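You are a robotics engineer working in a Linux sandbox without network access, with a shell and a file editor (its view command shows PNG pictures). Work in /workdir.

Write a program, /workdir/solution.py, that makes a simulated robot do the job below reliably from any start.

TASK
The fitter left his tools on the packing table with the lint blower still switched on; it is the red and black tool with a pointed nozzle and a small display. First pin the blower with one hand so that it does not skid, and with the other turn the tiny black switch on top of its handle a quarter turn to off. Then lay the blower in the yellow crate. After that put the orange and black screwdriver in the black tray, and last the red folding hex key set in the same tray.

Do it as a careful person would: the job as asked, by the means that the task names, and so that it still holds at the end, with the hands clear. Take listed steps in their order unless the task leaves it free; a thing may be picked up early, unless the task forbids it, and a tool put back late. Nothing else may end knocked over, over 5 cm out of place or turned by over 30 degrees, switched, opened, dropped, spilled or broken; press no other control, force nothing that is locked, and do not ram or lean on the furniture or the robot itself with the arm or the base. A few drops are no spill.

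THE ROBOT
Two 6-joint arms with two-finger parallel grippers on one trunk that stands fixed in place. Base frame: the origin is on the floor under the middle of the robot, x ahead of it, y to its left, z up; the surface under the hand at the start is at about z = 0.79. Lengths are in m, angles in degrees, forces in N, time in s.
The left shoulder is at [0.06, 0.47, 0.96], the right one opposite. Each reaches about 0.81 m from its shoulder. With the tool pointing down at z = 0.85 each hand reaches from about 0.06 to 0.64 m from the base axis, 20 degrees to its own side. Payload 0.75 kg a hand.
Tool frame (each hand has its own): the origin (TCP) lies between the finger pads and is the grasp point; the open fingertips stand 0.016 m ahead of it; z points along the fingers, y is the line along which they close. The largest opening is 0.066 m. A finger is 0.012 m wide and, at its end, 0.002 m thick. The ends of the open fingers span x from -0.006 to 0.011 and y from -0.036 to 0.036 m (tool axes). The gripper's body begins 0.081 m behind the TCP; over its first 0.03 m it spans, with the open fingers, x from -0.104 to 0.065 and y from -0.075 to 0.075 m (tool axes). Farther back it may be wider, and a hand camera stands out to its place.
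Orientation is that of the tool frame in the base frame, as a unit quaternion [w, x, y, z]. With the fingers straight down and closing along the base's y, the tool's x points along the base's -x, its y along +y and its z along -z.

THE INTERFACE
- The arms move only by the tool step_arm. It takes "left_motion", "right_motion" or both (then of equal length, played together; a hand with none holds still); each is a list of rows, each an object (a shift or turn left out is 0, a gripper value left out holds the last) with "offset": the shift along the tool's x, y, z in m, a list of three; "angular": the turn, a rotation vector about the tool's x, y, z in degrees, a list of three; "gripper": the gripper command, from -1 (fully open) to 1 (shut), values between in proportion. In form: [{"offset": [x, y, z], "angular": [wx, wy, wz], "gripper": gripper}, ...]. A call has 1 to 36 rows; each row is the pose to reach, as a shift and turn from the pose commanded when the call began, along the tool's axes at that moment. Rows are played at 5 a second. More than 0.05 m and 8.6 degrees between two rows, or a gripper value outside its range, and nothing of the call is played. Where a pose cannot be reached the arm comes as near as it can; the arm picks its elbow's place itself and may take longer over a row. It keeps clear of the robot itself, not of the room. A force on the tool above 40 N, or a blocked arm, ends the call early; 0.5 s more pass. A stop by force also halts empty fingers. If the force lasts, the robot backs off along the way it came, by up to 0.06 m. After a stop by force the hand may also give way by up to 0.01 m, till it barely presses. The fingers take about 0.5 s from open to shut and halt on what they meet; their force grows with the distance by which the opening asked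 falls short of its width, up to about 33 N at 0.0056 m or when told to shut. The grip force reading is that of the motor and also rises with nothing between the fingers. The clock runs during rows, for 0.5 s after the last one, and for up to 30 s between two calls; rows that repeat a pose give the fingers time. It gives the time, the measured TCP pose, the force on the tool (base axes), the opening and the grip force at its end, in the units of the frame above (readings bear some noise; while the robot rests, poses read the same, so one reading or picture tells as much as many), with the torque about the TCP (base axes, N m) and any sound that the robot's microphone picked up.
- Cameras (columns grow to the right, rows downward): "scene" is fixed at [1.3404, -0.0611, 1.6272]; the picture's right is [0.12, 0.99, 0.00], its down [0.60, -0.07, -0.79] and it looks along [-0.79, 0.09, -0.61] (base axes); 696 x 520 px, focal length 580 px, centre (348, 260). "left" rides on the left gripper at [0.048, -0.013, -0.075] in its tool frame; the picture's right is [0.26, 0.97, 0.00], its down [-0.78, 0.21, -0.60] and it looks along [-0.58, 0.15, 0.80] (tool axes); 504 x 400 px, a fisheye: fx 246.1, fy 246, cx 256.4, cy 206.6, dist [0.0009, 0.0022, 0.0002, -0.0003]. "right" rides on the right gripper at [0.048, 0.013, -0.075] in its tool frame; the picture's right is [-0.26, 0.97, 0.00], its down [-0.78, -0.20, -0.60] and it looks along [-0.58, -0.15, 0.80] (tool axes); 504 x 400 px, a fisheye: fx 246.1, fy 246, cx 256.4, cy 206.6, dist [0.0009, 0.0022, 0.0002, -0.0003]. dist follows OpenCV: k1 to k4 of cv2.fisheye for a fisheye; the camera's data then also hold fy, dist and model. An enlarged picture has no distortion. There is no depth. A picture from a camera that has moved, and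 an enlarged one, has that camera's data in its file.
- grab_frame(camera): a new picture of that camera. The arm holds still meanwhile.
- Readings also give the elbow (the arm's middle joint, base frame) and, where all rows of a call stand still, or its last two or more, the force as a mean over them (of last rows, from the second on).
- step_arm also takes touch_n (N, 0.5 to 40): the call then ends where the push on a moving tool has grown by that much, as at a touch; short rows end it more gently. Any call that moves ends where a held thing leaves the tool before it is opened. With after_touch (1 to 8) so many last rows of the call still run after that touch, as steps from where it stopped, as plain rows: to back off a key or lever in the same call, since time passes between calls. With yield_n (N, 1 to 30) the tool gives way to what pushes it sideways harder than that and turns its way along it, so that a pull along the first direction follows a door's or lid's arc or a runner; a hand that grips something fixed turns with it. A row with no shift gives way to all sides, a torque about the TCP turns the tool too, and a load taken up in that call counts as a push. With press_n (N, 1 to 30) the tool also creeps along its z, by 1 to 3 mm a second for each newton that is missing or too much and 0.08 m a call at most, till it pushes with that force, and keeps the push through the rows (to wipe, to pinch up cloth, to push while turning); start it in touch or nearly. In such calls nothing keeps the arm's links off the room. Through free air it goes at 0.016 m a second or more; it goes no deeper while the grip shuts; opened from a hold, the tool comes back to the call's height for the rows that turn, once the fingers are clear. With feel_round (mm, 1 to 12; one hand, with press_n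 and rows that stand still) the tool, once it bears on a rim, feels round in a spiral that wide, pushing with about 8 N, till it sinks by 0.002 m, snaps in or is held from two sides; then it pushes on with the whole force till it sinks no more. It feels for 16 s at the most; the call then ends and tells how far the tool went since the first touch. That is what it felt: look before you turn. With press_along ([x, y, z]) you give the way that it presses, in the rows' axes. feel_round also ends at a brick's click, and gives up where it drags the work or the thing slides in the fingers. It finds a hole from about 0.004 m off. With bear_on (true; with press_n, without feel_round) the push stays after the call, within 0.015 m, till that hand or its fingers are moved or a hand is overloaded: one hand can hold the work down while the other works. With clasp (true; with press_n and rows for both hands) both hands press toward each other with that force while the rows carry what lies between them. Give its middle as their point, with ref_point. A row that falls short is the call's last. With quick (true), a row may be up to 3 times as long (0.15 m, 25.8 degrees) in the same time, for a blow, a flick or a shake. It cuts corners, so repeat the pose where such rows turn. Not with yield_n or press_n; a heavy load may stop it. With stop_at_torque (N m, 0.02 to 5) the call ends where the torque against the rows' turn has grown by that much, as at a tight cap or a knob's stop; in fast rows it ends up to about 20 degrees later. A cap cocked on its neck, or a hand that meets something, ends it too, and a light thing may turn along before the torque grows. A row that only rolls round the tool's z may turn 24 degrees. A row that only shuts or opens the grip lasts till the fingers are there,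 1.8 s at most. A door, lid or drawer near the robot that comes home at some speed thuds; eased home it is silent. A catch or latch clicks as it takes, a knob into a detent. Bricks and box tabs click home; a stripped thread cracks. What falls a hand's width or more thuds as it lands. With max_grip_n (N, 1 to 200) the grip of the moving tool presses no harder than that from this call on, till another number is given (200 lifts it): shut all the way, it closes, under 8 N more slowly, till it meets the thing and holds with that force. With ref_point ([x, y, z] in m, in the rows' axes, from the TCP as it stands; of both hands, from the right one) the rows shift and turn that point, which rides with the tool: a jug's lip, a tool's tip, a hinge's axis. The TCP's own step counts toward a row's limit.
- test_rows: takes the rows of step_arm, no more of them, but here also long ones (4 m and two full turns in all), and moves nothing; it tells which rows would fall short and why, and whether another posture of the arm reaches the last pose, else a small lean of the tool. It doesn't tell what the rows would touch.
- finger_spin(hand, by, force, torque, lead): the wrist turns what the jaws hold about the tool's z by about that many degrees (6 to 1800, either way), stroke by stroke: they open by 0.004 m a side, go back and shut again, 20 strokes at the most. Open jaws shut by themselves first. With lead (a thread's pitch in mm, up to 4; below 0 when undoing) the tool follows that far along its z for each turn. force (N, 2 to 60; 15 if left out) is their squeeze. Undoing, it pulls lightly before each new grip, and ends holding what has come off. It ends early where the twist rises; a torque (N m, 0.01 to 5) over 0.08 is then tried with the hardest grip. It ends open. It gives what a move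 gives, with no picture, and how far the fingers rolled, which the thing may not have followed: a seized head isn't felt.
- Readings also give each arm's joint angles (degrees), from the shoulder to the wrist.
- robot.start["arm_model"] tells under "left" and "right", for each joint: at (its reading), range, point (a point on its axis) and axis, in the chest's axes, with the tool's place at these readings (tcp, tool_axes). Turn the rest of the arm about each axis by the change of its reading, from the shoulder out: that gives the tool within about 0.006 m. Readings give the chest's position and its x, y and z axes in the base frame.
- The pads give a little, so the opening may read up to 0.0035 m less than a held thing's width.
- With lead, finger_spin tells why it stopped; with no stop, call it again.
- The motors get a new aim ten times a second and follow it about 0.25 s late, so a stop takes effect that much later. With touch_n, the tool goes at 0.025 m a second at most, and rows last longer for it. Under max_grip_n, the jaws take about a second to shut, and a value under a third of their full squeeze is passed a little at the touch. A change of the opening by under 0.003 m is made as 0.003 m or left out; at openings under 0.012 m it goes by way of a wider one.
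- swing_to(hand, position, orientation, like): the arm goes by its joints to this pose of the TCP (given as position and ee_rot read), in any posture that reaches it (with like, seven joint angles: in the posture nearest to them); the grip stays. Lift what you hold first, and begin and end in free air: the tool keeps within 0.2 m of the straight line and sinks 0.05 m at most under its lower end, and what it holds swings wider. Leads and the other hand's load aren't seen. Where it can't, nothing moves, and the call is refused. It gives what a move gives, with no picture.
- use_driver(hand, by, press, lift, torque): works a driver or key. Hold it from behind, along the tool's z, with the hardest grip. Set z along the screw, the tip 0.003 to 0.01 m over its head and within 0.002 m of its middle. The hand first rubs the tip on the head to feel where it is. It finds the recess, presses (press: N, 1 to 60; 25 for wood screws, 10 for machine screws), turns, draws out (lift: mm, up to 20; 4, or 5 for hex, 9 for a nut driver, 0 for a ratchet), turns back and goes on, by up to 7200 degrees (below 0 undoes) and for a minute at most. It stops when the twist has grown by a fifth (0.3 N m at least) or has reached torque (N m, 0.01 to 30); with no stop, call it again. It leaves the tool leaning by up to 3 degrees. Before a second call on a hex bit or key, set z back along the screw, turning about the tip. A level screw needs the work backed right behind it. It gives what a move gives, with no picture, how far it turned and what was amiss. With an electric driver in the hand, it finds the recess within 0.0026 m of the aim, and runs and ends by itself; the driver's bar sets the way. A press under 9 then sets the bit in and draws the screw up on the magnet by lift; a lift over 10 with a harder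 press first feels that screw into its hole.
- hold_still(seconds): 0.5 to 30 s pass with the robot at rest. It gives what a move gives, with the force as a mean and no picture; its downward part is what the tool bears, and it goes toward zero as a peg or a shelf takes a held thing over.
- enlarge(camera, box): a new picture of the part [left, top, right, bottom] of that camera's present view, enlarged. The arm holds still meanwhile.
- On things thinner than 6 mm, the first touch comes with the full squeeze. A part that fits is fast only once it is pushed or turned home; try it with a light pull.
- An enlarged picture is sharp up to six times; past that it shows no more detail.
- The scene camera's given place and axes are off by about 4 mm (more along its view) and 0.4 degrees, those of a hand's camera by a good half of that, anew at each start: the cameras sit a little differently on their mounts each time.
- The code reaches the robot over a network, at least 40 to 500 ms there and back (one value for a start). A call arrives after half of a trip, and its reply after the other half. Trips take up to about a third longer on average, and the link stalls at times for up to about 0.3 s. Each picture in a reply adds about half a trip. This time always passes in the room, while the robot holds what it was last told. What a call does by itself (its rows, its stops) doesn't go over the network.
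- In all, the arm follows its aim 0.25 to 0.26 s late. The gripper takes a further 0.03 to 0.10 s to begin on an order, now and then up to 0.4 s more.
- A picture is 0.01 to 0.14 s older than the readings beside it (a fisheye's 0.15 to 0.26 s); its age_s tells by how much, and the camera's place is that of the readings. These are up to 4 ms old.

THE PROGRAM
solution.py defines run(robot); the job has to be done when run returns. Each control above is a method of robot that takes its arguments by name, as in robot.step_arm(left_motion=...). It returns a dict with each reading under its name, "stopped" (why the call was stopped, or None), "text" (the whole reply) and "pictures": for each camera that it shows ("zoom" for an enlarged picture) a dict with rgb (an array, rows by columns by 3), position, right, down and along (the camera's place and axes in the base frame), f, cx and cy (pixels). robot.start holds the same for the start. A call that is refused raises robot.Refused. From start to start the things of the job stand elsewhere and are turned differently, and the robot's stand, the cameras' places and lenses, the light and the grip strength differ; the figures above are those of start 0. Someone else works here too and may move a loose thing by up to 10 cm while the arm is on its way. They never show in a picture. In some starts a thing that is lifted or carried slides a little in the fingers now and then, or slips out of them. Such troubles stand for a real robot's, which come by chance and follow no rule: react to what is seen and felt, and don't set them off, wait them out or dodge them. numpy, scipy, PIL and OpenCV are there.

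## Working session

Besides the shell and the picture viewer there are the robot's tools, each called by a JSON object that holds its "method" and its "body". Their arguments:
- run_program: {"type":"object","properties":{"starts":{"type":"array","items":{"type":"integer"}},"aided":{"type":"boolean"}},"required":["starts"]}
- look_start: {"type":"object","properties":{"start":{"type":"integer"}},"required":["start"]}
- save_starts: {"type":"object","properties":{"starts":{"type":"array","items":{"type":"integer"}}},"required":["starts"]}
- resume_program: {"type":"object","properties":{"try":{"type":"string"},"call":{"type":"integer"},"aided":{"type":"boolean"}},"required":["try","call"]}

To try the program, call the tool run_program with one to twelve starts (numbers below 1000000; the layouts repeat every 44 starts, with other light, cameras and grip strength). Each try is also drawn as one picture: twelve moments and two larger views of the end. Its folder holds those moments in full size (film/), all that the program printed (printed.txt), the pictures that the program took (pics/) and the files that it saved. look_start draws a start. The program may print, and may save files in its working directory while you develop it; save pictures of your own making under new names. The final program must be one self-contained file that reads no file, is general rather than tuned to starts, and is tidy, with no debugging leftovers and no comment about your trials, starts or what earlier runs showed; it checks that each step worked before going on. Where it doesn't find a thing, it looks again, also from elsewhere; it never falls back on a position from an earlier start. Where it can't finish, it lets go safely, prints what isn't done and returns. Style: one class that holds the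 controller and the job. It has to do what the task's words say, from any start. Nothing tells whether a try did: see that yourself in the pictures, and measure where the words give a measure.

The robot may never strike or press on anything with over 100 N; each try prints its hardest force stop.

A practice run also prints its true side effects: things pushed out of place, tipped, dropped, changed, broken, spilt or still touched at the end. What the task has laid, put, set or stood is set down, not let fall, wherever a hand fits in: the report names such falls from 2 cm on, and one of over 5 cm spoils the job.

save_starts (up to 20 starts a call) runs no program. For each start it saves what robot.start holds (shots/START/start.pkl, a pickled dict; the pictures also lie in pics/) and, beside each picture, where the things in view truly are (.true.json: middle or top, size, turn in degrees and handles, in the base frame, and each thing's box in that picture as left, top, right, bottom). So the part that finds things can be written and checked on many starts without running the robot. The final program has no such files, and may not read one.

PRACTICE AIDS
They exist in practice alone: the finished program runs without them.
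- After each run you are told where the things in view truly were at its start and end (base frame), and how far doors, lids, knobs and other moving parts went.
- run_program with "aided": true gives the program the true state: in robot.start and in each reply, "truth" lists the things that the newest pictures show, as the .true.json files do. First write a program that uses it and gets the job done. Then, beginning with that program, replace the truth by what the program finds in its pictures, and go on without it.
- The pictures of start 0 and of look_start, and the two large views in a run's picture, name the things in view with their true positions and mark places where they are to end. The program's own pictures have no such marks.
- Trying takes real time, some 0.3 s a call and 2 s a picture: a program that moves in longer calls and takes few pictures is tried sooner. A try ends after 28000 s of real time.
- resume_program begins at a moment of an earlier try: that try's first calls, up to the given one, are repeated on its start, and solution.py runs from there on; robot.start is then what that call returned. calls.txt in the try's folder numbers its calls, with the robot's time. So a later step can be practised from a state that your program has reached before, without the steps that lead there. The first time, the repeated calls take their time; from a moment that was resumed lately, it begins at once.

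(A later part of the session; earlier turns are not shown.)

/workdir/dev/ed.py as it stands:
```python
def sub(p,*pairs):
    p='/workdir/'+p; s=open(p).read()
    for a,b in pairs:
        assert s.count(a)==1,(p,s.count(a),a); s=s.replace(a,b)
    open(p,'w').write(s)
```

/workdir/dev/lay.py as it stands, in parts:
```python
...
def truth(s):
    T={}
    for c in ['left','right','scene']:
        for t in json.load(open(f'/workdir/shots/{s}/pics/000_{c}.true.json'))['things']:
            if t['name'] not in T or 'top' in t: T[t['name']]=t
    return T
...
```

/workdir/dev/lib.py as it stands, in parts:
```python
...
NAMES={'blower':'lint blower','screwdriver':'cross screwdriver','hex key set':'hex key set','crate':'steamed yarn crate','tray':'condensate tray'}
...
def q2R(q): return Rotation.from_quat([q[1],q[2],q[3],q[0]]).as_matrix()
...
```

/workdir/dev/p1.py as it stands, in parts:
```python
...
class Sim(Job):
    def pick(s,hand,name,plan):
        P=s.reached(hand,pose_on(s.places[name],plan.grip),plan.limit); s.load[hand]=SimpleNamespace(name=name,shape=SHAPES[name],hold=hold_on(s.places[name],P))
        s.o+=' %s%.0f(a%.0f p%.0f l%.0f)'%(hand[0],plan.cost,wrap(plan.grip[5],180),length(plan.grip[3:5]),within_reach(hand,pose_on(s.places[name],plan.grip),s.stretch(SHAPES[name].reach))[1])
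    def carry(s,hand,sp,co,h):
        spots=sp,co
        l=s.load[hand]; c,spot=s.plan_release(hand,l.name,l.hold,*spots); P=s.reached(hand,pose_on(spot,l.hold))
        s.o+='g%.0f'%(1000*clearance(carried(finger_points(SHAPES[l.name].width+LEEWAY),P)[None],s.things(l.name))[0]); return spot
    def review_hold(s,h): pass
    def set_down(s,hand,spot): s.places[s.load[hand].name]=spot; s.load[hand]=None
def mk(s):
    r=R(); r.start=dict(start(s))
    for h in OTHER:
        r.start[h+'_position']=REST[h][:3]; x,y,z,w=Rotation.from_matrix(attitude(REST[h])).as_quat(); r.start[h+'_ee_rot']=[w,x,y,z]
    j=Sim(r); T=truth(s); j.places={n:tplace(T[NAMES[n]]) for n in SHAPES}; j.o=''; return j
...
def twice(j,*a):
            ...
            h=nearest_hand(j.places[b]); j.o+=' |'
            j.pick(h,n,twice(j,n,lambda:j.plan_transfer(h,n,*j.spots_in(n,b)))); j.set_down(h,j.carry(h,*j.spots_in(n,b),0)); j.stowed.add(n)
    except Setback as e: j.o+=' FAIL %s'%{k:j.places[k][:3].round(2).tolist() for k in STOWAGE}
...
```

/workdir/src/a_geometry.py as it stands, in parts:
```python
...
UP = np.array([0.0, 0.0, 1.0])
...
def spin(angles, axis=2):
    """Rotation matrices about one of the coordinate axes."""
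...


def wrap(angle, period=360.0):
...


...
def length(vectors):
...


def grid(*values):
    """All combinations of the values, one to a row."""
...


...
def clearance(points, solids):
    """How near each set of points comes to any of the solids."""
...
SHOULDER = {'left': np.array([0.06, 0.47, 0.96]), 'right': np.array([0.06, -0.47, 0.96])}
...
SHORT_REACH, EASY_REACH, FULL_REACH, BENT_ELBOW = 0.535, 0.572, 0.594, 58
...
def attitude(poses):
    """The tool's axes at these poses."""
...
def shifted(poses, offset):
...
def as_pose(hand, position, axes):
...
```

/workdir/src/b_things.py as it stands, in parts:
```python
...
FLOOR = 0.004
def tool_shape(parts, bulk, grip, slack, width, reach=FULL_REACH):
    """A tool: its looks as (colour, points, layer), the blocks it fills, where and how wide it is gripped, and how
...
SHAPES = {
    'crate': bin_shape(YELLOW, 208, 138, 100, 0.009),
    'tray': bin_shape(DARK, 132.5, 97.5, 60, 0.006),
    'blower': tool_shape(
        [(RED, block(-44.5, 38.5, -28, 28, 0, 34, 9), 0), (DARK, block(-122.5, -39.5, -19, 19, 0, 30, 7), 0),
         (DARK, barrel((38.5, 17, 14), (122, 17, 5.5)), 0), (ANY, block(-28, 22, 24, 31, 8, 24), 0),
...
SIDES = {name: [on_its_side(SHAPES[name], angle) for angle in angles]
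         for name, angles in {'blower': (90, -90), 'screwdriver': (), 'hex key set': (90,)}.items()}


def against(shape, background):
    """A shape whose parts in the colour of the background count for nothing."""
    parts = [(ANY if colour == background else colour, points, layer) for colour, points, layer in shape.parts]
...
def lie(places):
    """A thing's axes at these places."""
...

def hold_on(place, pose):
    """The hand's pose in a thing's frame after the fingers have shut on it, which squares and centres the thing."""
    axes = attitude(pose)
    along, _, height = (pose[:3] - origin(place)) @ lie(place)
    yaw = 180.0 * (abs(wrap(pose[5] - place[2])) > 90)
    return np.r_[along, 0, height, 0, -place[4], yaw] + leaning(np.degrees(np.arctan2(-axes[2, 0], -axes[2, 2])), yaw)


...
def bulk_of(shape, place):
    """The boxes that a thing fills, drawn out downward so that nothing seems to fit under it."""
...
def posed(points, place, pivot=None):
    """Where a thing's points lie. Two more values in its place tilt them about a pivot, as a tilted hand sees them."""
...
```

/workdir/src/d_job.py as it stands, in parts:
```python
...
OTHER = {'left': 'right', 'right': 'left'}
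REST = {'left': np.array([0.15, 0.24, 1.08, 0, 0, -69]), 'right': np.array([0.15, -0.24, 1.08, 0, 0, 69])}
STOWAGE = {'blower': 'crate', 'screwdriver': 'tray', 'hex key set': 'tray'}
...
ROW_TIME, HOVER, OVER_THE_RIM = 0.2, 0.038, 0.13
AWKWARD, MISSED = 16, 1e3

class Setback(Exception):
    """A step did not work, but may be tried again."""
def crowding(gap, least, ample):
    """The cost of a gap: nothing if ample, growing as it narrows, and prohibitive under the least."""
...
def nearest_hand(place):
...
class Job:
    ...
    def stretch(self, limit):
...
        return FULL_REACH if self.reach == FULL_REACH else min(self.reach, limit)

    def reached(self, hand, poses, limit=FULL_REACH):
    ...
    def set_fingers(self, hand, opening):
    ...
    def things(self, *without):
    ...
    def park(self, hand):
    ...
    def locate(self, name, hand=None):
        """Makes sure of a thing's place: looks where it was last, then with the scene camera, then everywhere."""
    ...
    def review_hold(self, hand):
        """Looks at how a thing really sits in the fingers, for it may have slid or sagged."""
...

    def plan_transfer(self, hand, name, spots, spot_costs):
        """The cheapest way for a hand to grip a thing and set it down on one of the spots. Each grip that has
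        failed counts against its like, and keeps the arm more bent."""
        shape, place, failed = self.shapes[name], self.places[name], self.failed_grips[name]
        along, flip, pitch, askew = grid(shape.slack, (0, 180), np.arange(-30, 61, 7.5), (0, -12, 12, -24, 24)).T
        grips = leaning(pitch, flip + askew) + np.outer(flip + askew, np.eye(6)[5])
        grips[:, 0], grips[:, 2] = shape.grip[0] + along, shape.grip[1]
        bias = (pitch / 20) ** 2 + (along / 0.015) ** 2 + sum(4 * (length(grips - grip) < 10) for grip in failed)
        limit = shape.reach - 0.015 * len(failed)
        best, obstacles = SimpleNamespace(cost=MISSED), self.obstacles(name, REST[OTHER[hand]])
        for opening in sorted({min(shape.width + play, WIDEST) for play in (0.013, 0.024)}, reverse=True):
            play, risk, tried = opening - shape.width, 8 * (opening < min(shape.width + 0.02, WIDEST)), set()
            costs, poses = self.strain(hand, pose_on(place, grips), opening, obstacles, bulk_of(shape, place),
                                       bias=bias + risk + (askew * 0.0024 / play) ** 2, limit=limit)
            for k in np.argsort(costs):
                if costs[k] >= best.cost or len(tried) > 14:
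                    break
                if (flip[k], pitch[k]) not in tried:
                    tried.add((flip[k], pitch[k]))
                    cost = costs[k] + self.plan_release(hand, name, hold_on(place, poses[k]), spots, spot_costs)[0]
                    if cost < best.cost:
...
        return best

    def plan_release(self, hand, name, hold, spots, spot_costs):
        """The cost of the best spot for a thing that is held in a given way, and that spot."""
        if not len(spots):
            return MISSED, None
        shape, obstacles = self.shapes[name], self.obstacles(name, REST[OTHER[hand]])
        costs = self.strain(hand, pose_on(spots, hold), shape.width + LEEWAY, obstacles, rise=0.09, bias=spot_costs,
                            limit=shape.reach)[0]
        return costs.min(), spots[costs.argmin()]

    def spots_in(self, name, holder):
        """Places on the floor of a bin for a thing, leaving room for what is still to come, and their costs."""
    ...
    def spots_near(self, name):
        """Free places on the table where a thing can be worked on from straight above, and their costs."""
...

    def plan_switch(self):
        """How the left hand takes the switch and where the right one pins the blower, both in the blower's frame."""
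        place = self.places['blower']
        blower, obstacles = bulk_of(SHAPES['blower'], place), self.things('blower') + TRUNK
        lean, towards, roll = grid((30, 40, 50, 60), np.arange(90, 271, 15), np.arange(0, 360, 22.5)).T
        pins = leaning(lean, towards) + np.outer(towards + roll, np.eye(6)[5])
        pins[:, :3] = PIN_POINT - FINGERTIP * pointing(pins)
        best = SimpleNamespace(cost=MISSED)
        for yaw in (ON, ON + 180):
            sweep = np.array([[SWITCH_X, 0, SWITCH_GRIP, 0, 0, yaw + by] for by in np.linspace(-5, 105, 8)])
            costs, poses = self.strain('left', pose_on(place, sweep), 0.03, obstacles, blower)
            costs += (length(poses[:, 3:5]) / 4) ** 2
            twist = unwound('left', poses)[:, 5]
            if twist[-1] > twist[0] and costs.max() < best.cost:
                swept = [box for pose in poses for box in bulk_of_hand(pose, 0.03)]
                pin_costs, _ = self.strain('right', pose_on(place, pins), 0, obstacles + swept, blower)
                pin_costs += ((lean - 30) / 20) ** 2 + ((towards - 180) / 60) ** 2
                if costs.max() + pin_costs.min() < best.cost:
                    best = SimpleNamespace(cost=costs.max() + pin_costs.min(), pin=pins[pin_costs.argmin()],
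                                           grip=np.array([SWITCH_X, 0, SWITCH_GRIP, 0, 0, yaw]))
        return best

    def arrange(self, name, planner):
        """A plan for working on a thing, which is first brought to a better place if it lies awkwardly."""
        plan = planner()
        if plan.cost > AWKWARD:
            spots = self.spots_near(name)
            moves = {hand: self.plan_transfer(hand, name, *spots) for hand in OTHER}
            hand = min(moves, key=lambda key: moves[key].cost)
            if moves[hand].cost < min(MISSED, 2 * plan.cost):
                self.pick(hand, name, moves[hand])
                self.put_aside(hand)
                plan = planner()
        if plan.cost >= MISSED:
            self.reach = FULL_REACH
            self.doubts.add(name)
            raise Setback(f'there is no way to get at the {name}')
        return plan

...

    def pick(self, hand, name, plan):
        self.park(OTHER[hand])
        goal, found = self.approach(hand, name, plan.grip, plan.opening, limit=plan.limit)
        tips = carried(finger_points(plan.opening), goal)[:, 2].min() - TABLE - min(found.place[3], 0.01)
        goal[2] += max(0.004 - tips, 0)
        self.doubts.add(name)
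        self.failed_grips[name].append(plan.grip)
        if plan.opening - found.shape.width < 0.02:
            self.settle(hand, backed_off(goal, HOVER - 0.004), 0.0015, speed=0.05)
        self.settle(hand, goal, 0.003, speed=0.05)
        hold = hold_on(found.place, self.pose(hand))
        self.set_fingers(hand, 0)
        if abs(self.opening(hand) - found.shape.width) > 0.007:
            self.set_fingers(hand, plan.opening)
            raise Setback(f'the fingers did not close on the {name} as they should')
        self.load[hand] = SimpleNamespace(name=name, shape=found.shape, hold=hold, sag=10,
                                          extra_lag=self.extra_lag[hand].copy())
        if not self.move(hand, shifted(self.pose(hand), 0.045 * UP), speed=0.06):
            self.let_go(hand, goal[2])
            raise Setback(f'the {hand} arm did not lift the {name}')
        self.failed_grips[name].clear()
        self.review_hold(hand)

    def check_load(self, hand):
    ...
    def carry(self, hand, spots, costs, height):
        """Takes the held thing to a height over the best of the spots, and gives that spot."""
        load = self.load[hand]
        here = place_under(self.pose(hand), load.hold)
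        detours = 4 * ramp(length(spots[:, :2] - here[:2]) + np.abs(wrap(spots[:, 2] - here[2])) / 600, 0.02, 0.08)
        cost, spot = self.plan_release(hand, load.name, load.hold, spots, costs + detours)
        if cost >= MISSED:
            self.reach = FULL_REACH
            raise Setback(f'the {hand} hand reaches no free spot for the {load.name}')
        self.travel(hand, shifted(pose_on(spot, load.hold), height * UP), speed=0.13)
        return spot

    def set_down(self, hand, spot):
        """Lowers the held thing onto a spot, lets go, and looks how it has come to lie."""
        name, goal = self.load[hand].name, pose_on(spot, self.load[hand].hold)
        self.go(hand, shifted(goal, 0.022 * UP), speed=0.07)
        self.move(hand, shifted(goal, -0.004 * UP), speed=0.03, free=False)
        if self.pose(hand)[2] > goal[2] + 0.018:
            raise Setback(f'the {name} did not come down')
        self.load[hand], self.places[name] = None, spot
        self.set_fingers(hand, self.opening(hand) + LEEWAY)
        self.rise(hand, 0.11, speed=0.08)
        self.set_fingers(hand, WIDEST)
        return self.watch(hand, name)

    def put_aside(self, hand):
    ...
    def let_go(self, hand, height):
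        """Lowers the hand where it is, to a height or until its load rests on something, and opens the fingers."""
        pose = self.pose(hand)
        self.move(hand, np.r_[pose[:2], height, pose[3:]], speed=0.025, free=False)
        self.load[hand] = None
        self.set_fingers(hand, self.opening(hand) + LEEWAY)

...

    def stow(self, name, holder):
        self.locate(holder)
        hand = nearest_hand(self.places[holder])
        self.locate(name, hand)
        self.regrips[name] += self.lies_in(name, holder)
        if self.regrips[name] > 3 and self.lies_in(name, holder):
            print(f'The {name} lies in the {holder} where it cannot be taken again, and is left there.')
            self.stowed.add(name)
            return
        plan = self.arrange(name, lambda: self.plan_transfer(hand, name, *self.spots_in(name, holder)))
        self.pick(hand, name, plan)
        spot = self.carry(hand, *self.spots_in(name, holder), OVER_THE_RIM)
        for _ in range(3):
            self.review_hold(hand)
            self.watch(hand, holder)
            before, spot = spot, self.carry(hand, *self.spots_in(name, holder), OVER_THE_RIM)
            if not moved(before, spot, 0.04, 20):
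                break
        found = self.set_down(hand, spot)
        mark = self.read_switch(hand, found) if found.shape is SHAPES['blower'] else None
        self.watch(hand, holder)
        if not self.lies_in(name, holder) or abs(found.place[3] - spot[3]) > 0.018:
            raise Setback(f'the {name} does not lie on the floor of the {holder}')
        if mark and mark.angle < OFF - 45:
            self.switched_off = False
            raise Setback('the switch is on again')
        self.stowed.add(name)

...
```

```bash
cd /workdir/dev && rm -rf src_v3 && cp -r ../src src_v3 && python - <<'E'
from ed import *
sub('src/b_things.py',
("""         for name, angles in {'blower': (90, -90), 'screwdriver': (), 'hex key set': (90,)}.items()}

""","""         for name, angles in {'blower': (90, -90), 'screwdriver': (), 'hex key set': (90,)}.items()}
BLOWER_ENDS = [tool_shape(SHAPES['blower'].parts, SHAPES['blower'].bulk, (along, 0.02), (0,), width)
               for along, width in ((-0.106, 0.038), (-0.06, 0.038), (0.062, 0.023))]

"""))
sub('src/d_job.py',
('''        """How far an arm may stretch. A heavy thing's limit is dropped once nothing else has served."""
        return FULL_REACH if self.reach == FULL_REACH else min(self.reach, limit)
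''','''        """How far an arm may stretch. A heavy thing's limit is widened too once nothing else has served."""
        return min(self.reach, limit + max(self.reach - EASY_REACH, 0))
'''),
("""    def plan_transfer(self, hand, name, spots, spot_costs):""","""    def plan_transfer(self, hand, name, spots, spot_costs, end=None):"""),
('''        """The cheapest way for a hand to grip a thing and set it down on one of the spots. Each grip that has
        failed counts against its like, and keeps the arm more bent."""
        shape, place, failed = self.shapes[name], self.places[name], self.failed_grips[name]
''','''        """The cheapest way for a hand to grip a thing, or an end of it, and leave it on one of the spots. Each grip
        that has failed counts against its like, and keeps the arm more bent."""
        shape, place, failed = end or self.shapes[name], self.places[name], self.failed_grips[name]
'''),
("""limit=limit)
            for k in""","""limit=limit)
            costs += MISSED * (opening * np.abs(attitude(poses)[:, 2, 1]) > UNEVEN_FINGERS)
            for k in"""),
("""                    cost = costs[k] + self.plan_release(hand, name, hold_on(place, poses[k]), spots, spot_costs)[0]
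                    if cost < best.cost:
                        best = SimpleNamespace(cost=cost, grip=grips[k], opening=opening, limit=limit)
""","""                    cost, spot = self.plan_release(hand, name, shape, hold_on(place, poses[k]), spots, spot_costs)
                    if costs[k] + cost < best.cost:
                        best = SimpleNamespace(cost=costs[k] + cost, hand=hand, shape=shape, grip=grips[k],
                                               opening=opening, limit=limit, spot=spot)
"""),
("def plan_release(self, hand, name, hold, spots, spot_costs):","def plan_release(self, hand, name, shape, hold, spots, spot_costs):"),
("""        shape, obstacles = self.shapes[name], self.obstacles(name, REST[OTHER[hand]])
        costs = self.strain""","""        obstacles = self.obstacles(name, REST[OTHER[hand]])
        costs = self.strain"""),
("self.plan_release(hand, load.name, load.hold, spots","self.plan_release(hand, load.name, load.shape, load.hold, spots"),
("AWKWARD, MISSED = 16, 1e3","UNEVEN_FINGERS = 0.019\nAWKWARD, MISSED = 16, 1e3"),
("""    def plan_switch(self):""","""    def plan_slides(self, spots, costs):
        \"\"\"Ways to take the blower by an end and slide it to one of the spots, for when it is too far to be lifted.\"\"\"
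        place, points, obstacles = self.places['blower'], SHAPES['blower'].points, self.things('blower')
        steps = spots - place
        steps[:, 2] = wrap(steps[:, 2])
        near = np.argsort(costs + np.abs(steps[:, 2]) / 10)[:200]
        gaps = np.min([clearance(posed(points, place + part * steps[near]), obstacles) for part in (0.3, 0.5, 0.7)], 0)
        costs = costs[near] + np.abs(steps[near, 2]) / 10 + crowding(gaps, 0.008, 0.03) + 4
        return [self.plan_transfer(hand, 'blower', spots[near], costs, end) for hand in OTHER for end in BLOWER_ENDS]

    def plan_switch(self):"""),
("""            moves = {hand: self.plan_transfer(hand, name, *spots) for hand in OTHER}
            hand = min(moves, key=lambda key: moves[key].cost)
            if moves[hand].cost < min(MISSED, 2 * plan.cost):
                self.pick(hand, name, moves[hand])
                self.put_aside(hand)
                plan = planner()
""","""            moves = [self.plan_transfer(hand, name, *spots) for hand in OTHER]
            if self.shapes[name] is SHAPES['blower'] and min(move.cost for move in moves) > AWKWARD:
                moves += self.plan_slides(*spots)
            move = min(moves, key=lambda move: move.cost)
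            if move.cost < min(MISSED, 2 * plan.cost):
                if move.shape is self.shapes[name]:
                    self.pick(name, move)
                    self.put_aside(move.hand)
                else:
                    self.grasp(name, move)
                    self.set_down(move.hand, move.spot, 0.005)
                plan = planner()
"""),
("""    def pick(self, hand, name, plan):
        self.park(OTHER[hand])
""","""    def grasp(self, name, plan):
        hand, width = plan.hand, plan.shape.width
        self.park(OTHER[hand])
"""),
("if plan.opening - found.shape.width < 0.02:","if plan.opening - width < 0.02:"),
("if abs(self.opening(hand) - found.shape.width) > 0.007:","if not -0.007 < self.opening(hand) - width < 0.007 + 0.0003 * abs(wrap(plan.grip[5], 180)):"),
("""        self.load[hand] = SimpleNamespace(name=name, shape=found.shape, hold=hold, sag=10,
                                          extra_lag=self.extra_lag[hand].copy())
        if not self.move(hand, shifted(self.pose(hand), 0.045 * UP), speed=0.06):
            self.let_go(hand, goal[2])
            raise Setback(f'the {hand} arm did not lift the {name}')
        self.failed_grips[name].clear()
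        self.review_hold(hand)
""","""        self.load[hand] = SimpleNamespace(name=name, shape=plan.shape, hold=hold, sag=10,
                                          extra_lag=self.extra_lag[hand].copy())

    def pick(self, name, plan):
        self.grasp(name, plan)
        pose = self.pose(plan.hand)
        if not self.move(plan.hand, shifted(pose, 0.045 * UP), speed=0.06):
            self.let_go(plan.hand, pose[2])
            raise Setback(f'the {plan.hand} arm did not lift the {name}')
        self.failed_grips[name].clear()
        self.review_hold(plan.hand)
"""),
('''    def set_down(self, hand, spot):
        """Lowers the held thing onto a spot, lets go, and looks how it has come to lie."""
''','''    def set_down(self, hand, spot, height=0.022):
        """Lowers the held thing onto a spot from a height, lets go, and looks how it has come to lie."""
'''),
("shifted(goal, 0.022 * UP), speed=0.07)","shifted(goal, height * UP), speed=0.07)"),
("""        self.load[hand], self.places[name] = None, spot
""","""        self.load[hand], self.places[name], self.failed_grips[name] = None, spot, []
"""),
("self.pick(hand, name, plan)\n        spot","self.pick(name, plan)\n        spot"))
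sub('dev/p1.py',
("    def pick(s,hand,name,plan):\n        P=","    def pick(s,name,plan): s.grasp(name,plan)\n    def grasp(s,name,plan):\n        hand=plan.hand; s.o+=' SLIDE%.0f'%(1000*plan.grip[0]) if plan.shape is not SHAPES[name] else ''\n        P="),
("s.plan_release(hand,l.name,l.hold","s.plan_release(hand,l.name,l.shape,l.hold"),
("def set_down(s,hand,spot):","def set_down(s,hand,spot,*a):"),
("j.pick(h,n,twice","j.pick(n,twice"),
("min(s.reach,SHAPES[name].reach)" if 0 else "s.stretch(SHAPES[name].reach)","s.stretch(plan.limit)"))
E
cat > p2.py <<'E'
from p1 import *
def one(s,pl,phase):
    j=mk(s); j.places['blower'][:3]=pl
    try:
        if phase==0: p=twice(j,'blower',j.plan_switch); j.o+=' sw%.0f'%p.cost; j.reach=EASY_REACH
        j.pick('blower',twice(j,'blower',lambda:j.plan_transfer('left','blower',*j.spots_in('blower','crate'))))
    except Setback: j.o+=' FAIL'
    return j.o
if __name__=='__main__':
    if len(sys.argv)==1:
        for s,pl in ((1,(.55,.10,-24)),(1,(.541,.103,-30)),(33,(.555,-.076,-45)),(33,(.585,-.045,-38)),(24,(.65,.08,-78)),(33,(.6,-.04,-49))):
            for ph in(0,1): t=time.time(); print(s,pl,one(s,pl,ph),'%.0fs'%(time.time()-t))
    else:
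      for s in range(int(sys.argv[1]),44,2):
        j=mk(s); p0=j.places['blower']; ph=int(j.plan_switch().cost<AWKWARD)
        for a in range(-105,120,35):
            p=p0+[.09*np.cos(np.radians(a)),.09*np.sin(np.radians(a)),0,0,0]; j.places['blower']=p
            ring=[t for n,t in truth(s).items() if 'wax' in n]
            if clearance(posed(SHAPES['blower'].points,p)[None],j.things('blower'))[0]<.012: continue
            for phase in range(ph+1): print(s,phase,p[:3].round(2),'L%.2f R%.2f'%tuple(length(p[:2]-SHOULDER[h][:2]) for h in OTHER),one(s,p[:3],phase),flush=True)
E
cd .. && ./build.sh && cd dev && python p2.py
```

```text
1401 solution.py
1 (0.55, 0.1, -24)  SLIDE62 l17(a0 p30 l2) sw5 l0(a0 p8 l0) 2s
1 (0.55, 0.1, -24)  SLIDE62 l17(a0 p30 l2) l0(a0 p8 l0) 1s
1 (0.541, 0.103, -30)  SLIDE62 l14(a0 p22 l6) sw3 l0(a0 p8 l0) 3s
1 (0.541, 0.103, -30)  SLIDE62 l14(a0 p22 l6) l0(a0 p8 l0) 1s
33 (0.555, -0.076, -45)  SLIDE-106 l7(a0 p22 l0) sw4 l0(a0 p8 l0) 6s
33 (0.555, -0.076, -45)  SLIDE-106 l7(a0 p22 l0) l0(a0 p8 l0) 3s
33 (0.585, -0.045, -38)  SLIDE-106 l8(a0 p22 l0) sw4 l0(a0 p8 l0) 4s
33 (0.585, -0.045, -38)  SLIDE-106 l8(a0 p22 l0) l0(a0 p8 l0) 2s
24 (0.65, 0.08, -78)  SLIDE-106 l11(a0 p22 l6) sw3 l0(a0 p8 l0) 2s
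24 (0.65, 0.08, -78)  SLIDE-106 l11(a0 p22 l6) l0(a0 p8 l0) 1s
33 (0.6, -0.04, -49)  SLIDE-106 l11(a12 p22 l0) sw4 l0(a0 p8 l0) 2s
33 (0.6, -0.04, -49)  SLIDE-106 l11(a12 p22 l0) l0(a0 p8 l0) 1s
```

```bash
cd /workdir/dev && (nohup python p2.py 0 > p2a.txt 2>&1 &) ; (nohup python p2.py 1 > p2b.txt 2>&1 &); cd ..; grep -n -B3 -A3 "somewhere else" runs/021_start33/log.txt | cut -c1-120; grep -n -B3 -A3 "somewhere else" runs/021_start1/log.txt | cut -c1-120
```

```text
46-51 t108.1 stow/pick/approach/go/move L 7 [471 -7 851][-27 -26 -47] F[-11 16 4] Tz0.06 w65.9/0  err[-0.6 -0.4 1.7]
47-   recognise #52 blower [551.0 -80.2 314.1 0.1] tilt[0.4 0.0] m0.94 v1.00 err[-4.0 -4.2 -0.9]
48-   recognise #54 blower [550.9 -80.1 314.1 0.2] tilt[0.5 0.0] m0.96 v1.00 err[-4.1 -4.1 -0.9]
49:!! the blower is somewhere else now
50-55 t115.8 recover/withdraw/rise/go/move L 10 [470 -8 964][-27 -26 -47] F[1 -0 -9] Tz0.00 w65.9/0  err[-1.2 -0.7 3.6]
51-   plan_transfer left blower 1000.0 
52-   plan_transfer left blower 1000.0 
15-16 t37.8 switch_off/pin/approach/go/move R 9 [494 -12 875][53 10 80] F[-17 -12 4] Tz0.19 w66.0/0  err[2.5 1.5 -0.4]
16-   recognise #17 blower [553.7 102.4 334.5 2.8] tilt[1.8 1.4] m0.70 v0.69 err[8.7 -2.6 -1.5]
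17-   recognise #19 blower [553.8 102.4 334.5 3.7] tilt[1.5 1.5] m0.72 v0.68 err[8.8 -2.6 -1.5]
18:!! the blower is somewhere else now
19-20 t46.2 recover/withdraw/rise/go/move R 9 [492 -13 954][53 10 80] F[2 2 -8] Tz-0.33 w66.0/0  err[-1.4 -0.7 -6.3]
20-   plan_switch 1000.0 
21-   plan_transfer left blower 1000.0 
```

{"method": "run_program", "body": {"starts": [1,33], "aided": true}}

```text
start 1: the program ran to its end; ended at 267 s after 127 calls; force stops 0; side effects: none; picture: runs/022_start1/film.png
truly, at the start (base frame, m): lint blower middle [0.464, 0.063, 0.807], turned -31.0 degrees; lint blower switch middle [0.393, 0.105, 0.835], turned to 90.0 degrees (shut 0.0, open 90.0); steamed yarn crate top [0.515, 0.399, 0.794], turned -88.0 degrees; cross screwdriver middle [0.343, -0.519, 0.805], turned 103.0 degrees; condensate tray top [0.511, -0.538, 0.794], turned -89.0 degrees; hex key set middle [0.685, -0.243, 0.804], turned -138.0 degrees
truly, at the end (base frame, m): lint blower middle [0.53, 0.378, 0.811], turned -89.0 degrees; lint blower switch middle [0.529, 0.46, 0.839], turned to 0.0 degrees (shut 0.0, open 90.0); steamed yarn crate top [0.515, 0.399, 0.794], turned -88.0 degrees; cross screwdriver middle [0.541, -0.537, 0.809], turned 77.0 degrees; condensate tray top [0.508, -0.538, 0.794], turned -89.0 degrees; hex key set middle [0.498, -0.488, 0.808], turned -103.0 degrees
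truly, parts that move: lint blower switch turns from 0 (shut) to 90 (open) degrees: 90 at the start, -0 to 90 on the way, 0 at the end
Done.
t267

start 33: the program ran to its end; ended at 581 s after 294 calls; force stops 1, the hardest at 40 N; side effects: none; picture: runs/022_start33/film.png
truly, at the start (base frame, m): lint blower middle [0.509, -0.039, 0.807], turned -49.0 degrees; lint blower switch middle [0.454, 0.023, 0.835], turned to 90.0 degrees (shut 0.0, open 90.0); steamed yarn crate top [0.441, 0.343, 0.794], turned 158.0 degrees; cross screwdriver middle [0.323, -0.23, 0.805], turned -65.0 degrees; condensate tray top [0.644, -0.481, 0.794], turned -2.0 degrees; hex key set middle [0.484, -0.236, 0.804], turned 72.0 degrees; steamed yarn crate middle [0.441, 0.343, 0.84], turned 158.0 degrees
truly, at the end (base frame, m): lint blower middle [0.47, 0.35, 0.811], turned -22.0 degrees; lint blower switch middle [0.393, 0.381, 0.839], turned to 0.0 degrees (shut 0.0, open 90.0); steamed yarn crate top [0.441, 0.343, 0.794], turned 158.0 degrees; cross screwdriver middle [0.649, -0.467, 0.809], turned 1.0 degrees; condensate tray top [0.645, -0.481, 0.794], turned -2.0 degrees; hex key set middle [0.48, -0.242, 0.804], turned 75.0 degrees; steamed yarn crate middle [0.441, 0.343, 0.84], turned 158.0 degrees
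truly, parts that move: lint blower switch turns from 0 (shut) to 90 (open) degrees: 90 at the start, -0 to 90 on the way, 0 at the end
Trying again: the left arm did not lift the blower.
Trying again: the screwdriver is somewhere else now.
Trying again: the screwdriver slipped out of the right hand.
Trying again: there is no way to get at the hex key set.
Trying again: there is no way to get at the hex key set.
Trying again: there is no way to get at the hex key set.
Trying again: there is no way to get at the hex key set.
Trying again: there is no way to get at the hex key set.
Trying again: there is no way to get at the hex key set.
Not done: put the hex key set in the tray.
t581
```

```bash
cd /workdir && awk '/screwdriver slipped/{p=1} p' runs/022_start33/log.txt | grep -E "plan_|!!|STOP|set_down|recognise|review" | cut -c1-150 | awk 'NR<=44'; grep -B3 -A1 "did not lift" runs/022_start33/log.txt | cut -c1-160
```

```text
!! the screwdriver slipped out of the right hand
   recognise #135 screwdriver [415.7 -281.0 -67.8 -3.4] tilt[-2.9 -0.9] m0.98 v1.00 err[6.7 -6.0 -0.8]
   recognise #136 screwdriver [416.7 -280.8 -67.8 -4.1] tilt[-2.8 -0.6] m0.98 v1.00 err[7.7 -5.8 -0.8]
   recognise #136 hex key set [493.0 -242.7 71.7 -7.0] tilt[-2.8 -0.9] m0.92 v1.00 err[9.0 -6.7 -0.3]
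   plan_transfer right screwdriver 8.2 [-55 0 21][2 -7 12]
   recognise #138 screwdriver [416.0 -273.8 -67.0 -1.6] tilt[-3.3 -1.8] m0.96 v1.00 err[7.0 1.2 -0.0]
   recognise #138 hex key set [490.5 -238.2 72.9 -1.0] tilt[-1.2 -2.5] m0.87 v0.35 err[6.5 -2.2 0.9]
   recognise #140 screwdriver [416.0 -270.8 -66.3 -0.1] tilt[-2.9 -1.5] m0.94 v1.00 err[7.0 4.2 0.7]
   recognise #142 screwdriver [415.8 -270.9 -66.3 0.2] tilt[-2.8 -1.6] m0.95 v1.00 err[6.8 4.1 0.7]
   recognise #142 hex key set [490.3 -230.8 73.0 0.4] tilt[-2.4 -2.6] m0.89 v0.26 err[6.3 5.2 1.0]
   review_hold #146 sag10 hold[-54 0 24][0 -8 0] truetilt 1
   review_hold #148 sag10 hold[-53 0 22][0 -9 0] truetilt 5
   recognise #149 tray [644.2 -487.4 177.1 -2.8] tilt[-1.9 0.5] m0.97 v0.36 err[0.2 -6.4 -0.9]
151 t310.6 stow/set_down/go/move R 12 [593 -466 833][2 -9 12] F[-1 1 5] Tz0.04 w34.9/20  stops so far: 1, the hardest at 40 N err[-1.0 -0.7 -1.8]
152 t313.2 stow/set_down/move R 8 [596 -465 815][2 -10 12] F[-2 -0 10] Tz-0.09 w33.8/19  stops so far: 1, the hardest at 40 N err[1.6 0.2 5.4]
153 t314.8 stow/set_down/set_fingers R 2 [595 -466 812][2 -10 12] F[-6 -1 7] Tz-0.02 w43.7/0  stops so far: 1, the hardest at 40 N
154 t318.0 stow/set_down/rise/go/move R 11 [596 -465 925][2 -10 12] F[1 -0 -8] Tz-0.02 w43.9/0  stops so far: 1, the hardest at 40 N err[0.9 0.8 3.5]
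155 t319.5 stow/set_down/set_fingers R 2 [596 -465 925][2 -10 12] F[3 -1 -7] Tz-0.02 w65.9/0  stops so far: 1, the hardest at 40 N
   recognise #156 screwdriver [647.0 -471.0 360.0 5.4] tilt[-1.6 0.2] m0.90 v1.00 err[-2.0 -4.0 -1.0]
   recognise #158 screwdriver [648.4 -473.8 359.7 6.6] tilt[-0.3 1.0] m0.92 v1.00 err[-0.6 -6.8 -1.3]
   recognise #160 screwdriver [648.8 -474.2 359.7 6.7] tilt[-0.1 1.2] m0.93 v1.00 err[-0.2 -7.2 -1.3]
   recognise #160 tray [645.9 -479.1 177.7 -4.5] tilt[-4.4 0.5] m0.97 v0.53 err[0.9 1.9 -0.3]
   recognise #161 tray [645.8 -479.0 177.7 -4.5] tilt[-4.4 0.5] m0.97 v0.53 err[0.8 2.0 -0.3]
   recognise #161 screwdriver [649.3 -474.4 359.7 6.9] tilt[-0.0 1.4] m0.93 v1.00 err[0.3 -7.4 -1.3]
   recognise #163 hex key set [486.7 -244.5 71.4 -9.7] tilt[-1.4 -2.2] m0.96 v1.00 err[2.7 -8.5 -0.6]
   recognise #164 hex key set [486.3 -246.0 71.5 -10.7] tilt[-0.9 -2.3] m0.96 v1.00 err[2.3 -10.0 -0.5]
   plan_transfer right hex key set 1000.0 
   plan_transfer left hex key set 1000.0 
   plan_transfer right hex key set 0.1 [0 0 22][0 0 0]
   recognise #166 hex key set [487.8 -237.7 72.1 -4.4] tilt[-1.6 -0.4] m0.97 v1.00 err[3.8 -1.7 0.1]
   recognise #168 hex key set [486.5 -232.9 72.6 -2.6] tilt[-2.7 0.0] m0.97 v1.00 err[2.5 3.1 0.6]
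   recognise #170 hex key set [486.4 -232.8 72.6 -2.6] tilt[-2.9 -0.1] m0.98 v1.00 err[2.4 3.2 0.6]
   review_hold #174 sag10 hold[-1 0 21][0 -0 0] truetilt 1
   review_hold #176 sag10 hold[-1 0 21][0 -0 0] truetilt 4
178 t357.9 stow/arrange/put_aside/set_down/go/move R 4 [480 -240 831][0 0 75] F[3 1 4] Tz0.09 w35.6/21  stops so far: 1, the hardest at 40 N err[0.4 0
179 t360.4 stow/arrange/put_aside/set_down/move R 8 [481 -239 809][0 -0 75] F[5 3 12] Tz-0.14 w35.6/21  stops so far: 1, the hardest at 40 N err[1.4 1
180 t361.9 stow/arrange/put_aside/set_down/set_fingers R 2 [481 -240 806][0 -1 75] F[5 1 6] Tz-0.13 w45.4/0  stops so far: 1, the hardest at 40 N
181 t365.1 stow/arrange/put_aside/set_down/rise/go/move R 11 [480 -240 916][1 -0 75] F[1 1 -8] Tz0.05 w45.5/0  stops so far: 1, the hardest at 40 N er
182 t366.7 stow/arrange/put_aside/set_down/set_fingers R 2 [481 -240 917][0 -1 75] F[0 -1 -8] Tz0.00 w65.5/0  stops so far: 1, the hardest at 40 N
   recognise #183 hex key set [486.0 -244.7 74.2 -3.1] tilt[-1.7 0.5] m0.97 v1.00 err[6.0 -1.7 0.2]
   plan_transfer right hex key set 1000.0 
!! there is no way to get at the hex key set
   recognise #185 hex key set [480.2 -250.1 73.4 -7.5] tilt[-1.8 -2.8] m0.96 v1.00 err[0.2 -7.1 -0.6]
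   recognise #186 hex key set [480.9 -252.2 73.5 -9.1] tilt[-1.2 -2.7] m0.97 v1.00 err[0.9 -9.2 -0.5]
59 t120.0 stow/pick/move L 8 [485 -22 815][-23 -24 -47] F[-6 5 -2] Tz-0.03 w55.8/21 STOP the force on the tool passed its limit at 40  stops so far: 1, the hard
60 t121.8 stow/pick/let_go/move L 4 [485 -22 815][-23 -24 -47] F[-9 12 -1] Tz-0.02 w55.8/21  stops so far: 1, the hardest at 40 N err[0.0 0.0 3.3]
61 t123.4 stow/pick/let_go/set_fingers L 2 [485 -22 815][-23 -24 -47] F[-10 11 1] Tz0.05 w65.9/0  stops so far: 1, the hardest at 40 N
!! the left arm did not lift the blower
62 t126.8 recover/withdraw/rise/go/move L 12 [486 -21 980][-24 -25 -46] F[1 -1 -9] Tz-0.03 w65.9/0  stops so far: 1, the hardest at 40 N err[1.0 1.2 19.6]
```

```bash
cd /workdir/dev && cat > p3.py <<'E'
from p1 import *
j=mk(33); T=j.places['tray']; shape=SHAPES['screwdriver']; inside=SHAPES['tray'].inside
spots,costs=j.spots_in('screwdriver','tray')
loc=np.c_[(spots[:,:2]-T[:2])@spin(T[2])[:2,:2],wrap(spots[:,2]-T[2]),spots[:,3:]]
berths = grid((-0.45, 0.45), (-0.2, 0.2), [0], [FLOOR], [0]) * np.r_[inside, 1, 1, 1]
room = np.max([clearance(posed(shape.points, loc), bulk_of(SHAPES['hex key set'], at)) for at in berths], 0)
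gaps = (inside - np.abs(posed(np.vstack(shape.bulk), loc)[..., :2])).min((1, 2))
j.stowed={'blower','screwdriver'}
for k in np.argsort(costs):
    if abs(loc[k,2])<90 and loc[k,1]>=-1e-6 and costs[k]<22:
        j.places['screwdriver']=spots[k]; sp=j.spots_in('hex key set','tray')
        c=min(j.plan_release('right','hex key set',SHAPES['hex key set'],np.r_[0,0,.022,0,-p,0],*sp)[0] for p in(0,15))
        print((loc[k,:3]*[1000,1000,1]).round(),'cost %.1f room %.0f gap %.0f -> hex %.1f'%(costs[k],room[k]*1000,gaps[k]*1000,c))
E
python p3.py | head -40; wc -l p2a.txt p2b.txt
```

```text
[-0. 50.  0.] cost 4.2 room 31 gap 15 -> hex 1.9
[-0. 41.  0.] cost 4.3 room 23 gap 15 -> hex 3.0
[ 0. 33.  0.] cost 5.6 room 15 gap 15 -> hex 5.6
[ 0. 33. 15.] cost 6.2 room 14 gap 15 -> hex 7.0
[ 0. 25.  0.] cost 8.6 room 6 gap 15 -> hex 7.3
[ 0. 25. 15.] cost 8.9 room 7 gap 15 -> hex 9.6
[  0.  25. -15.] cost 8.9 room 7 gap 15 -> hex 7.1
[-0. 41. 15.] cost 10.1 room 22 gap 8 -> hex 5.3
[-0. 17.  0.] cost 11.8 room 0 gap 15 -> hex 13.3
[-0.  8.  0.] cost 12.2 room -0 gap 15 -> hex 18.7
[ -0.  17. -15.] cost 13.5 room -1 gap 15 -> hex 9.4
[-0. 17. 15.] cost 13.5 room -1 gap 15 -> hex 12.3
[-12.  16.  30.] cost 14.9 room 4 gap 9 -> hex 9.4
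[-12.   8.  30.] cost 14.9 room 4 gap 9 -> hex 10.6
[-0.  8. 15.] cost 15.3 room -4 gap 15 -> hex 15.7
[  0.   0. -15.] cost 16.0 room -5 gap 15 -> hex 26.6
[ 0.  0. 15.] cost 16.0 room -5 gap 15 -> hex 26.4
[-0. 17. 30.] cost 16.8 room 0 gap 9 -> hex 13.0
[-0.  8. 30.] cost 16.8 room -8 gap 17 -> hex 13.1
[ -0.   8. -15.] cost 17.1 room -6 gap 15 -> hex 1012.0
[ 0.  0. 30.] cost 17.2 room -8 gap 17 -> hex 17.7
[  0.   0. -30.] cost 17.2 room -8 gap 17 -> hex 17.8
[-12.   0. -30.] cost 17.8 room -1 gap 9 -> hex 14.7
[-12.   0.  30.] cost 17.8 room -1 gap 9 -> hex 14.6
[0. 0. 0.] cost 18.2 room -8 gap 16 -> hex 1014.5
[ 12.  -0. -30.] cost 18.3 room -7 gap 14 -> hex 10.2
[12. -0. 30.] cost 18.3 room -7 gap 14 -> hex 10.2
[ 12.   8. -30.] cost 18.4 room -2 gap 9 -> hex 8.0
[-12.   8. -30.] cost 19.4 room -3 gap 9 -> hex 13.6
[12.  8. 30.] cost 19.6 room -9 gap 14 -> hex 34.3
[12. 17. 30.] cost 21.2 room -6 gap 9 -> hex 31.0
  198 p2a.txt
  193 p2b.txt
  391 total
```

```bash
cd /workdir/dev && cat > a1.py <<'E'
from lib import *; import os
R=[]
for d in sorted(glob.glob('/workdir/runs/0*_start*')):
    if int(d.split('/')[-1][:3])<12 or not os.path.exists(d+'/log.pkl'): continue
    L=pickle.load(open(d+'/log.pkl','rb'))
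    for i,e in enumerate(L):
        for h,(n,hold) in e['load'].items():
            if h not in L[i-1]['load']:
                rv=next((x for x in L[i:i+4] if 'review' in x['where']),None); t0=L[i-2]['truth'].get(NAMES[n])
                if not rv or not t0: continue
                P=lambda e:as_pose(h,np.array(e['now'][h+'_position']),q2R(e['now'][h+'_ee_rot']))
                cl=lambda e:np.degrees(np.arctan2(*attitude(P(e))[1::-1,1]))-90
                seen=wrap(cl(L[i-2])-L[i-2]['places'][n][2],180); a0=wrap(cl(L[i-2])-t0['yaw'],180); a1=wrap(cl(rv)-rv['truth'][NAMES[n]]['yaw'],180)
                R.append((n[0],seen,a0-seen,a1-(a0-seen),rv['now'][h+'_width']*1000,os.path.basename(d)))
for r in R:
    if abs(r[1])>6: print(r[0],'askew %.0f after %.0f w%.1f'%(r[1],r[3],r[4]),r[5])
for n in 'bsh':
    A=np.array([r[1:5] for r in R if r[0]==n and abs(r[1])<=6]); print(n,len(A),'seen sd %.1f after sd %.1f corr %.2f w %.1f'%(A[:,0].std(),A[:,2].std(),np.corrcoef(A[:,0],A[:,2])[0,1],np.median(A[:,3])))
E
python a1.py; grep -n -A22 "^def fit_held" ../src/c_sight.py
```

```text
h askew 13 after 2 w35.6 012_start20
h askew -23 after -1 w35.7 012_start42
h askew 13 after -2 w35.5 013_start24
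h askew -12 after -4 w36.2 013_start26
h askew 13 after 2 w35.5 013_start28
h askew -13 after -1 w35.6 014_start37
h askew 28 after 4 w35.8 015_start0
h askew 27 after 5 w36.3 015_start23
b askew -12 after -12 w58.8 021_start1
h askew 29 after 4 w35.7 021_start39
s askew 12 after 14 w35.1 022_start33
b 82 seen sd 0.3 after sd 0.6 corr 0.62 w 55.8
s 56 seen sd 0.2 after sd 2.2 corr 0.23 w 32.0
h 72 seen sd 0.3 after sd 0.6 corr 0.48 w 35.6
169:def fit_held(view, shape, pose, hold):
170-    """Draws a held thing's outline onto the edges in its hand's view. Gives the hold that this shows, and its match."""
171-    level = shifted(hold, TABLE * UP)
172-    back = attitude(level) @ attitude(pose).T
173-    carried_back = {'position': level[:3] + back @ (view.position - pose[:3]), 'axes': view.axes @ back.T}
174-    found = fit(SimpleNamespace(**{**vars(view), **carried_back, 'pivot': level[:3]}), shape, np.zeros(5))
175-    return SimpleNamespace(hold=hold_on(found.place, level - np.r_[0, 0, 0, found.tilt, 0]),
176-                           match=found.match * (found.visible > 0.2))
177-
178-
179-def find_mark(view, place, tilt):
180-    """The white mark on the switch: its direction on the blower, the switch's middle as it implies, and its contrast."""
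181-    steps = 0.0002 * np.arange(-80, 81)
182-    x, y = np.meshgrid(steps, steps)
183-    points = np.dstack([SWITCH_X + x, y, np.full_like(x, SWITCH_TOP)]).reshape(-1, 3)
184-    pixels = project(view, posed(points, np.r_[place, tilt], view.pivot)).reshape(x.shape + (2,))
185-    light = np.sqrt(sample(view.rgb, pixels).min(2).astype(np.float32) / 255)
186-    x, y = x[55:-55, 55:-55], y[55:-55, 55:-55]
187-    best = (-1.0, 0, None)
188-    for angle in range(0, 360, 5):
189-        way = spin(angle)[:2, :2]
190-        along, across = np.moveaxis(np.dstack([x, y]) @ way * 1000, -1, 0)
191-        patches = [(np.abs(along - a) < da) & (np.abs(across - b) < db)
```

```bash
cd /workdir/dev && python - <<'E'
from ed import *
sub('src/b_things.py',
('''def hold_on(place, pose):
    """The hand's pose in a thing's frame after the fingers have shut on it, which squares and centres the thing."""
''','''def hold_on(place, pose, squared=True):
    """The hand's pose in a thing's frame after the fingers have shut on it, which centres it and may square it."""
'''),
("""    yaw = 180.0 * (abs(wrap(pose[5] - place[2])) > 90)
""","""    yaw = pose[5] - place[2]
    yaw = wrap(yaw - squared * wrap(yaw, 180))
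"""))
sub('src/c_sight.py',
("level - np.r_[0, 0, 0, found.tilt, 0]),","level - np.r_[0, 0, 0, found.tilt, 0], squared=False),"))
sub('src/d_job.py',
("""        hold = hold_on(found.place, self.pose(hand))
        self.set_fingers(hand, 0)
        if not -0.007 < self.opening(hand) - width < 0.007""","""        pose = self.pose(hand)
        self.set_fingers(hand, 0)
        hold = hold_on(found.place, pose, squared=self.opening(hand) < width + 0.001)
        if not -0.007 < self.opening(hand) - width < 0.007"""),
("""    def stow(self, name, holder):
        self.locate(holder)
        hand = nearest_hand(self.places[holder])
""","""    def check_room(self, hand, name, holder):
        \"\"\"Has whatever lies in a bin laid anew if a thing and the fingers no longer fit beside it.\"\"\"
        shape, others = SHAPES[name], {other for other in self.stowed if STOWAGE[other] == holder}
        holds = grid(shape.grip[:1], [0], shape.grip[1:], [0], (0, -15, -30), [0]) if others else []
        spots = self.spots_in(name, holder) if others else None
        if others and all(self.plan_release(hand, name, shape, hold, *spots)[0] >= MISSED for hold in holds):
            self.stowed -= others
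            raise Setback(f'there is no room for the {name} in the {holder}')

    def stow(self, name, holder):
        self.locate(holder)
        hand = nearest_hand(self.places[holder])
        self.check_room(hand, name, holder)
"""))
sub('src/d_job.py',
("""        shape, others = SHAPES[name], {other for other in self.stowed if STOWAGE[other] == holder}
        holds = grid(shape.grip[:1], [0], shape.grip[1:], [0], (0, -15, -30), [0]) if others else []
        spots = self.spots_in(name, holder) if others else None
        if others and all(self.plan_release(hand, name, shape, hold, *spots)[0] >= MISSED for hold in holds):
            self.stowed -= others
            raise Setback(f'there is no room for the {name} in the {holder}')
""","""        shape, others = SHAPES[name], {other for other in self.stowed if STOWAGE[other] == holder}
        if others:
            spots = self.spots_in(name, holder)
            holds = grid(shape.grip[:1], [0], shape.grip[1:], [0], (0, -15, -30), [0])
            if all(self.plan_release(hand, name, shape, hold, *spots)[0] >= MISSED for hold in holds):
                self.stowed -= others
                raise Setback(f'there is no room for the {name} in the {holder}')
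"""))
E
cd .. && ./build.sh; cd dev; cat p2a.txt p2b.txt | wc -l; grep -h -E "FAIL|FULL" p2a.txt p2b.txt | cut -c1-130; echo; grep -h -c SLIDE p2a.txt p2b.txt; grep -h -E " [lr](2[0-9]|[3-9][0-9])\(| sw([2-9][0-9])" p2a.txt p2b.txt | cut -c1-130; pgrep -f p2.py
```

```text
1414 solution.py
391
20 0 [   0.43   -0.02 -161.  ] L0.61 R0.58  FULL FAIL

19
27
12 0 [  0.55  -0.06 -83.  ] L0.72 R0.64  r27(a-12 p22 l18)g127g127 sw3 l0(a0 p8 l0)
20 0 [   0.48   -0.02 -161.  ] L0.65 R0.62  r37(a12 p7 l18)g79g79 sw4 l4(a0 p15 l2)
13 0 [   0.58   -0.07 -103.  ] L0.75 R0.66  r30(a-12 p30 l12)g75g75 sw4 l3(a0 p15 l0)
33 0 [  0.58   0.01 -49.  ] L0.69 R0.71  SLIDE-60 l21(a24 p22 l0) sw5 l0(a0 p8 l0)
33 1 [  0.58   0.01 -49.  ] L0.69 R0.71  SLIDE-60 l21(a24 p22 l0) l0(a0 p8 l0)
33 0 [  0.54   0.05 -49.  ] L0.64 R0.70  sw8 SLIDE-106 l23(a-24 p22 l9) l0(a0 p8 l0)
33 1 [  0.54   0.05 -49.  ] L0.64 R0.70  SLIDE-106 l23(a-24 p22 l9) l0(a0 p8 l0)
```

```bash
cd /workdir/dev && cat > p4.py <<'E'
from p2 import *
j=mk(20); p0=j.places['blower'].copy(); print({k:v[:3] for k,v in j.places.items()})
for a in (105,70):
  j.places['blower']=p0+[.09*np.cos(np.radians(a)),.09*np.sin(np.radians(a)),0,0,0]; print(j.places['blower'],clearance(posed(SHAPES['blower'].points,j.places['blower'])[None],j.things('blower')))
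  for r in (EASY_REACH,FULL_REACH):
    j.reach=r; sp=j.spots_near('blower'); print(len(sp[0]),j.plan_switch().cost,[round(j.plan_transfer(h,'blower',*sp).cost) for h in OTHER],[round(m.cost) for m in j.plan_slides(*sp)])
E
python p4.py; grep -h SLIDE p2a.txt p2b.txt | sed 's/.*SLIDE\(-*[0-9]*\) \([lr]\).*/\1 \2/' | sort | uniq -c
```

```text
{'crate': array([   0.54 ,    0.193, -169.   ]), 'tray': array([   0.641,   -0.574, -169.   ]), 'blower': array([   0.453,   -0.105, -161.   ]), 'screwdriver': array([ 0.284, -0.57 , 96.   ]), 'hex key set': array([  0.668,  -0.374, -59.   ])}
[   0.43    -0.018 -161.       0.       0.   ] [0.012]
25 1000.0 [1000, 1000] [1000, 1000, 1000, 1000, 1000, 1000]
25 1000.0 [1000, 1000] [1000, 1000, 1000, 1000, 1000, 1000]
[   0.484   -0.02  -161.       0.       0.   ] [0.025]
25 1000.0 [1000, 37] [1000, 1000, 1000, 1000, 1000, 1000]
25 1000.0 [1000, 38] [1000, 1000, 1000, 1000, 1000, 1000]
     23 -106 l
      1 -106 r
      6 -60 l
     16 62 r
```

{"method": "resume_program", "body": {"try": "021_start33", "call": 55, "aided": true}}

```text
start 33: the program ran to its end; ended at 429 s after 144 calls; force stops 0; side effects: none; picture: runs/023_start33/film.png
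truly, at the start (base frame, m): lint blower middle [0.509, -0.039, 0.807], turned -49.0 degrees; lint blower switch middle [0.454, 0.023, 0.835], turned to 90.0 degrees (shut 0.0, open 90.0); steamed yarn crate top [0.441, 0.343, 0.794], turned 158.0 degrees; cross screwdriver middle [0.323, -0.23, 0.805], turned -65.0 degrees; condensate tray top [0.644, -0.481, 0.794], turned -2.0 degrees; hex key set middle [0.484, -0.236, 0.804], turned 72.0 degrees; steamed yarn crate middle [0.441, 0.343, 0.84], turned 158.0 degrees
truly, at the end (base frame, m): lint blower middle [0.467, 0.351, 0.811], turned -22.0 degrees; lint blower switch middle [0.391, 0.382, 0.839], turned to 0.0 degrees (shut 0.0, open 90.0); steamed yarn crate top [0.441, 0.343, 0.794], turned 158.0 degrees; cross screwdriver middle [0.644, -0.522, 0.809], turned -18.0 degrees; condensate tray top [0.645, -0.481, 0.794], turned -2.0 degrees; hex key set middle [0.658, -0.464, 0.808], turned -3.0 degrees; steamed yarn crate middle [0.441, 0.343, 0.84], turned 158.0 degrees
truly, parts that move: lint blower switch turns from 0 (shut) to 90 (open) degrees: 90 at the start, -0 to 90 on the way, 0 at the end
Trying again: the hex key set slipped out of the right hand.
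Done.
t429
```

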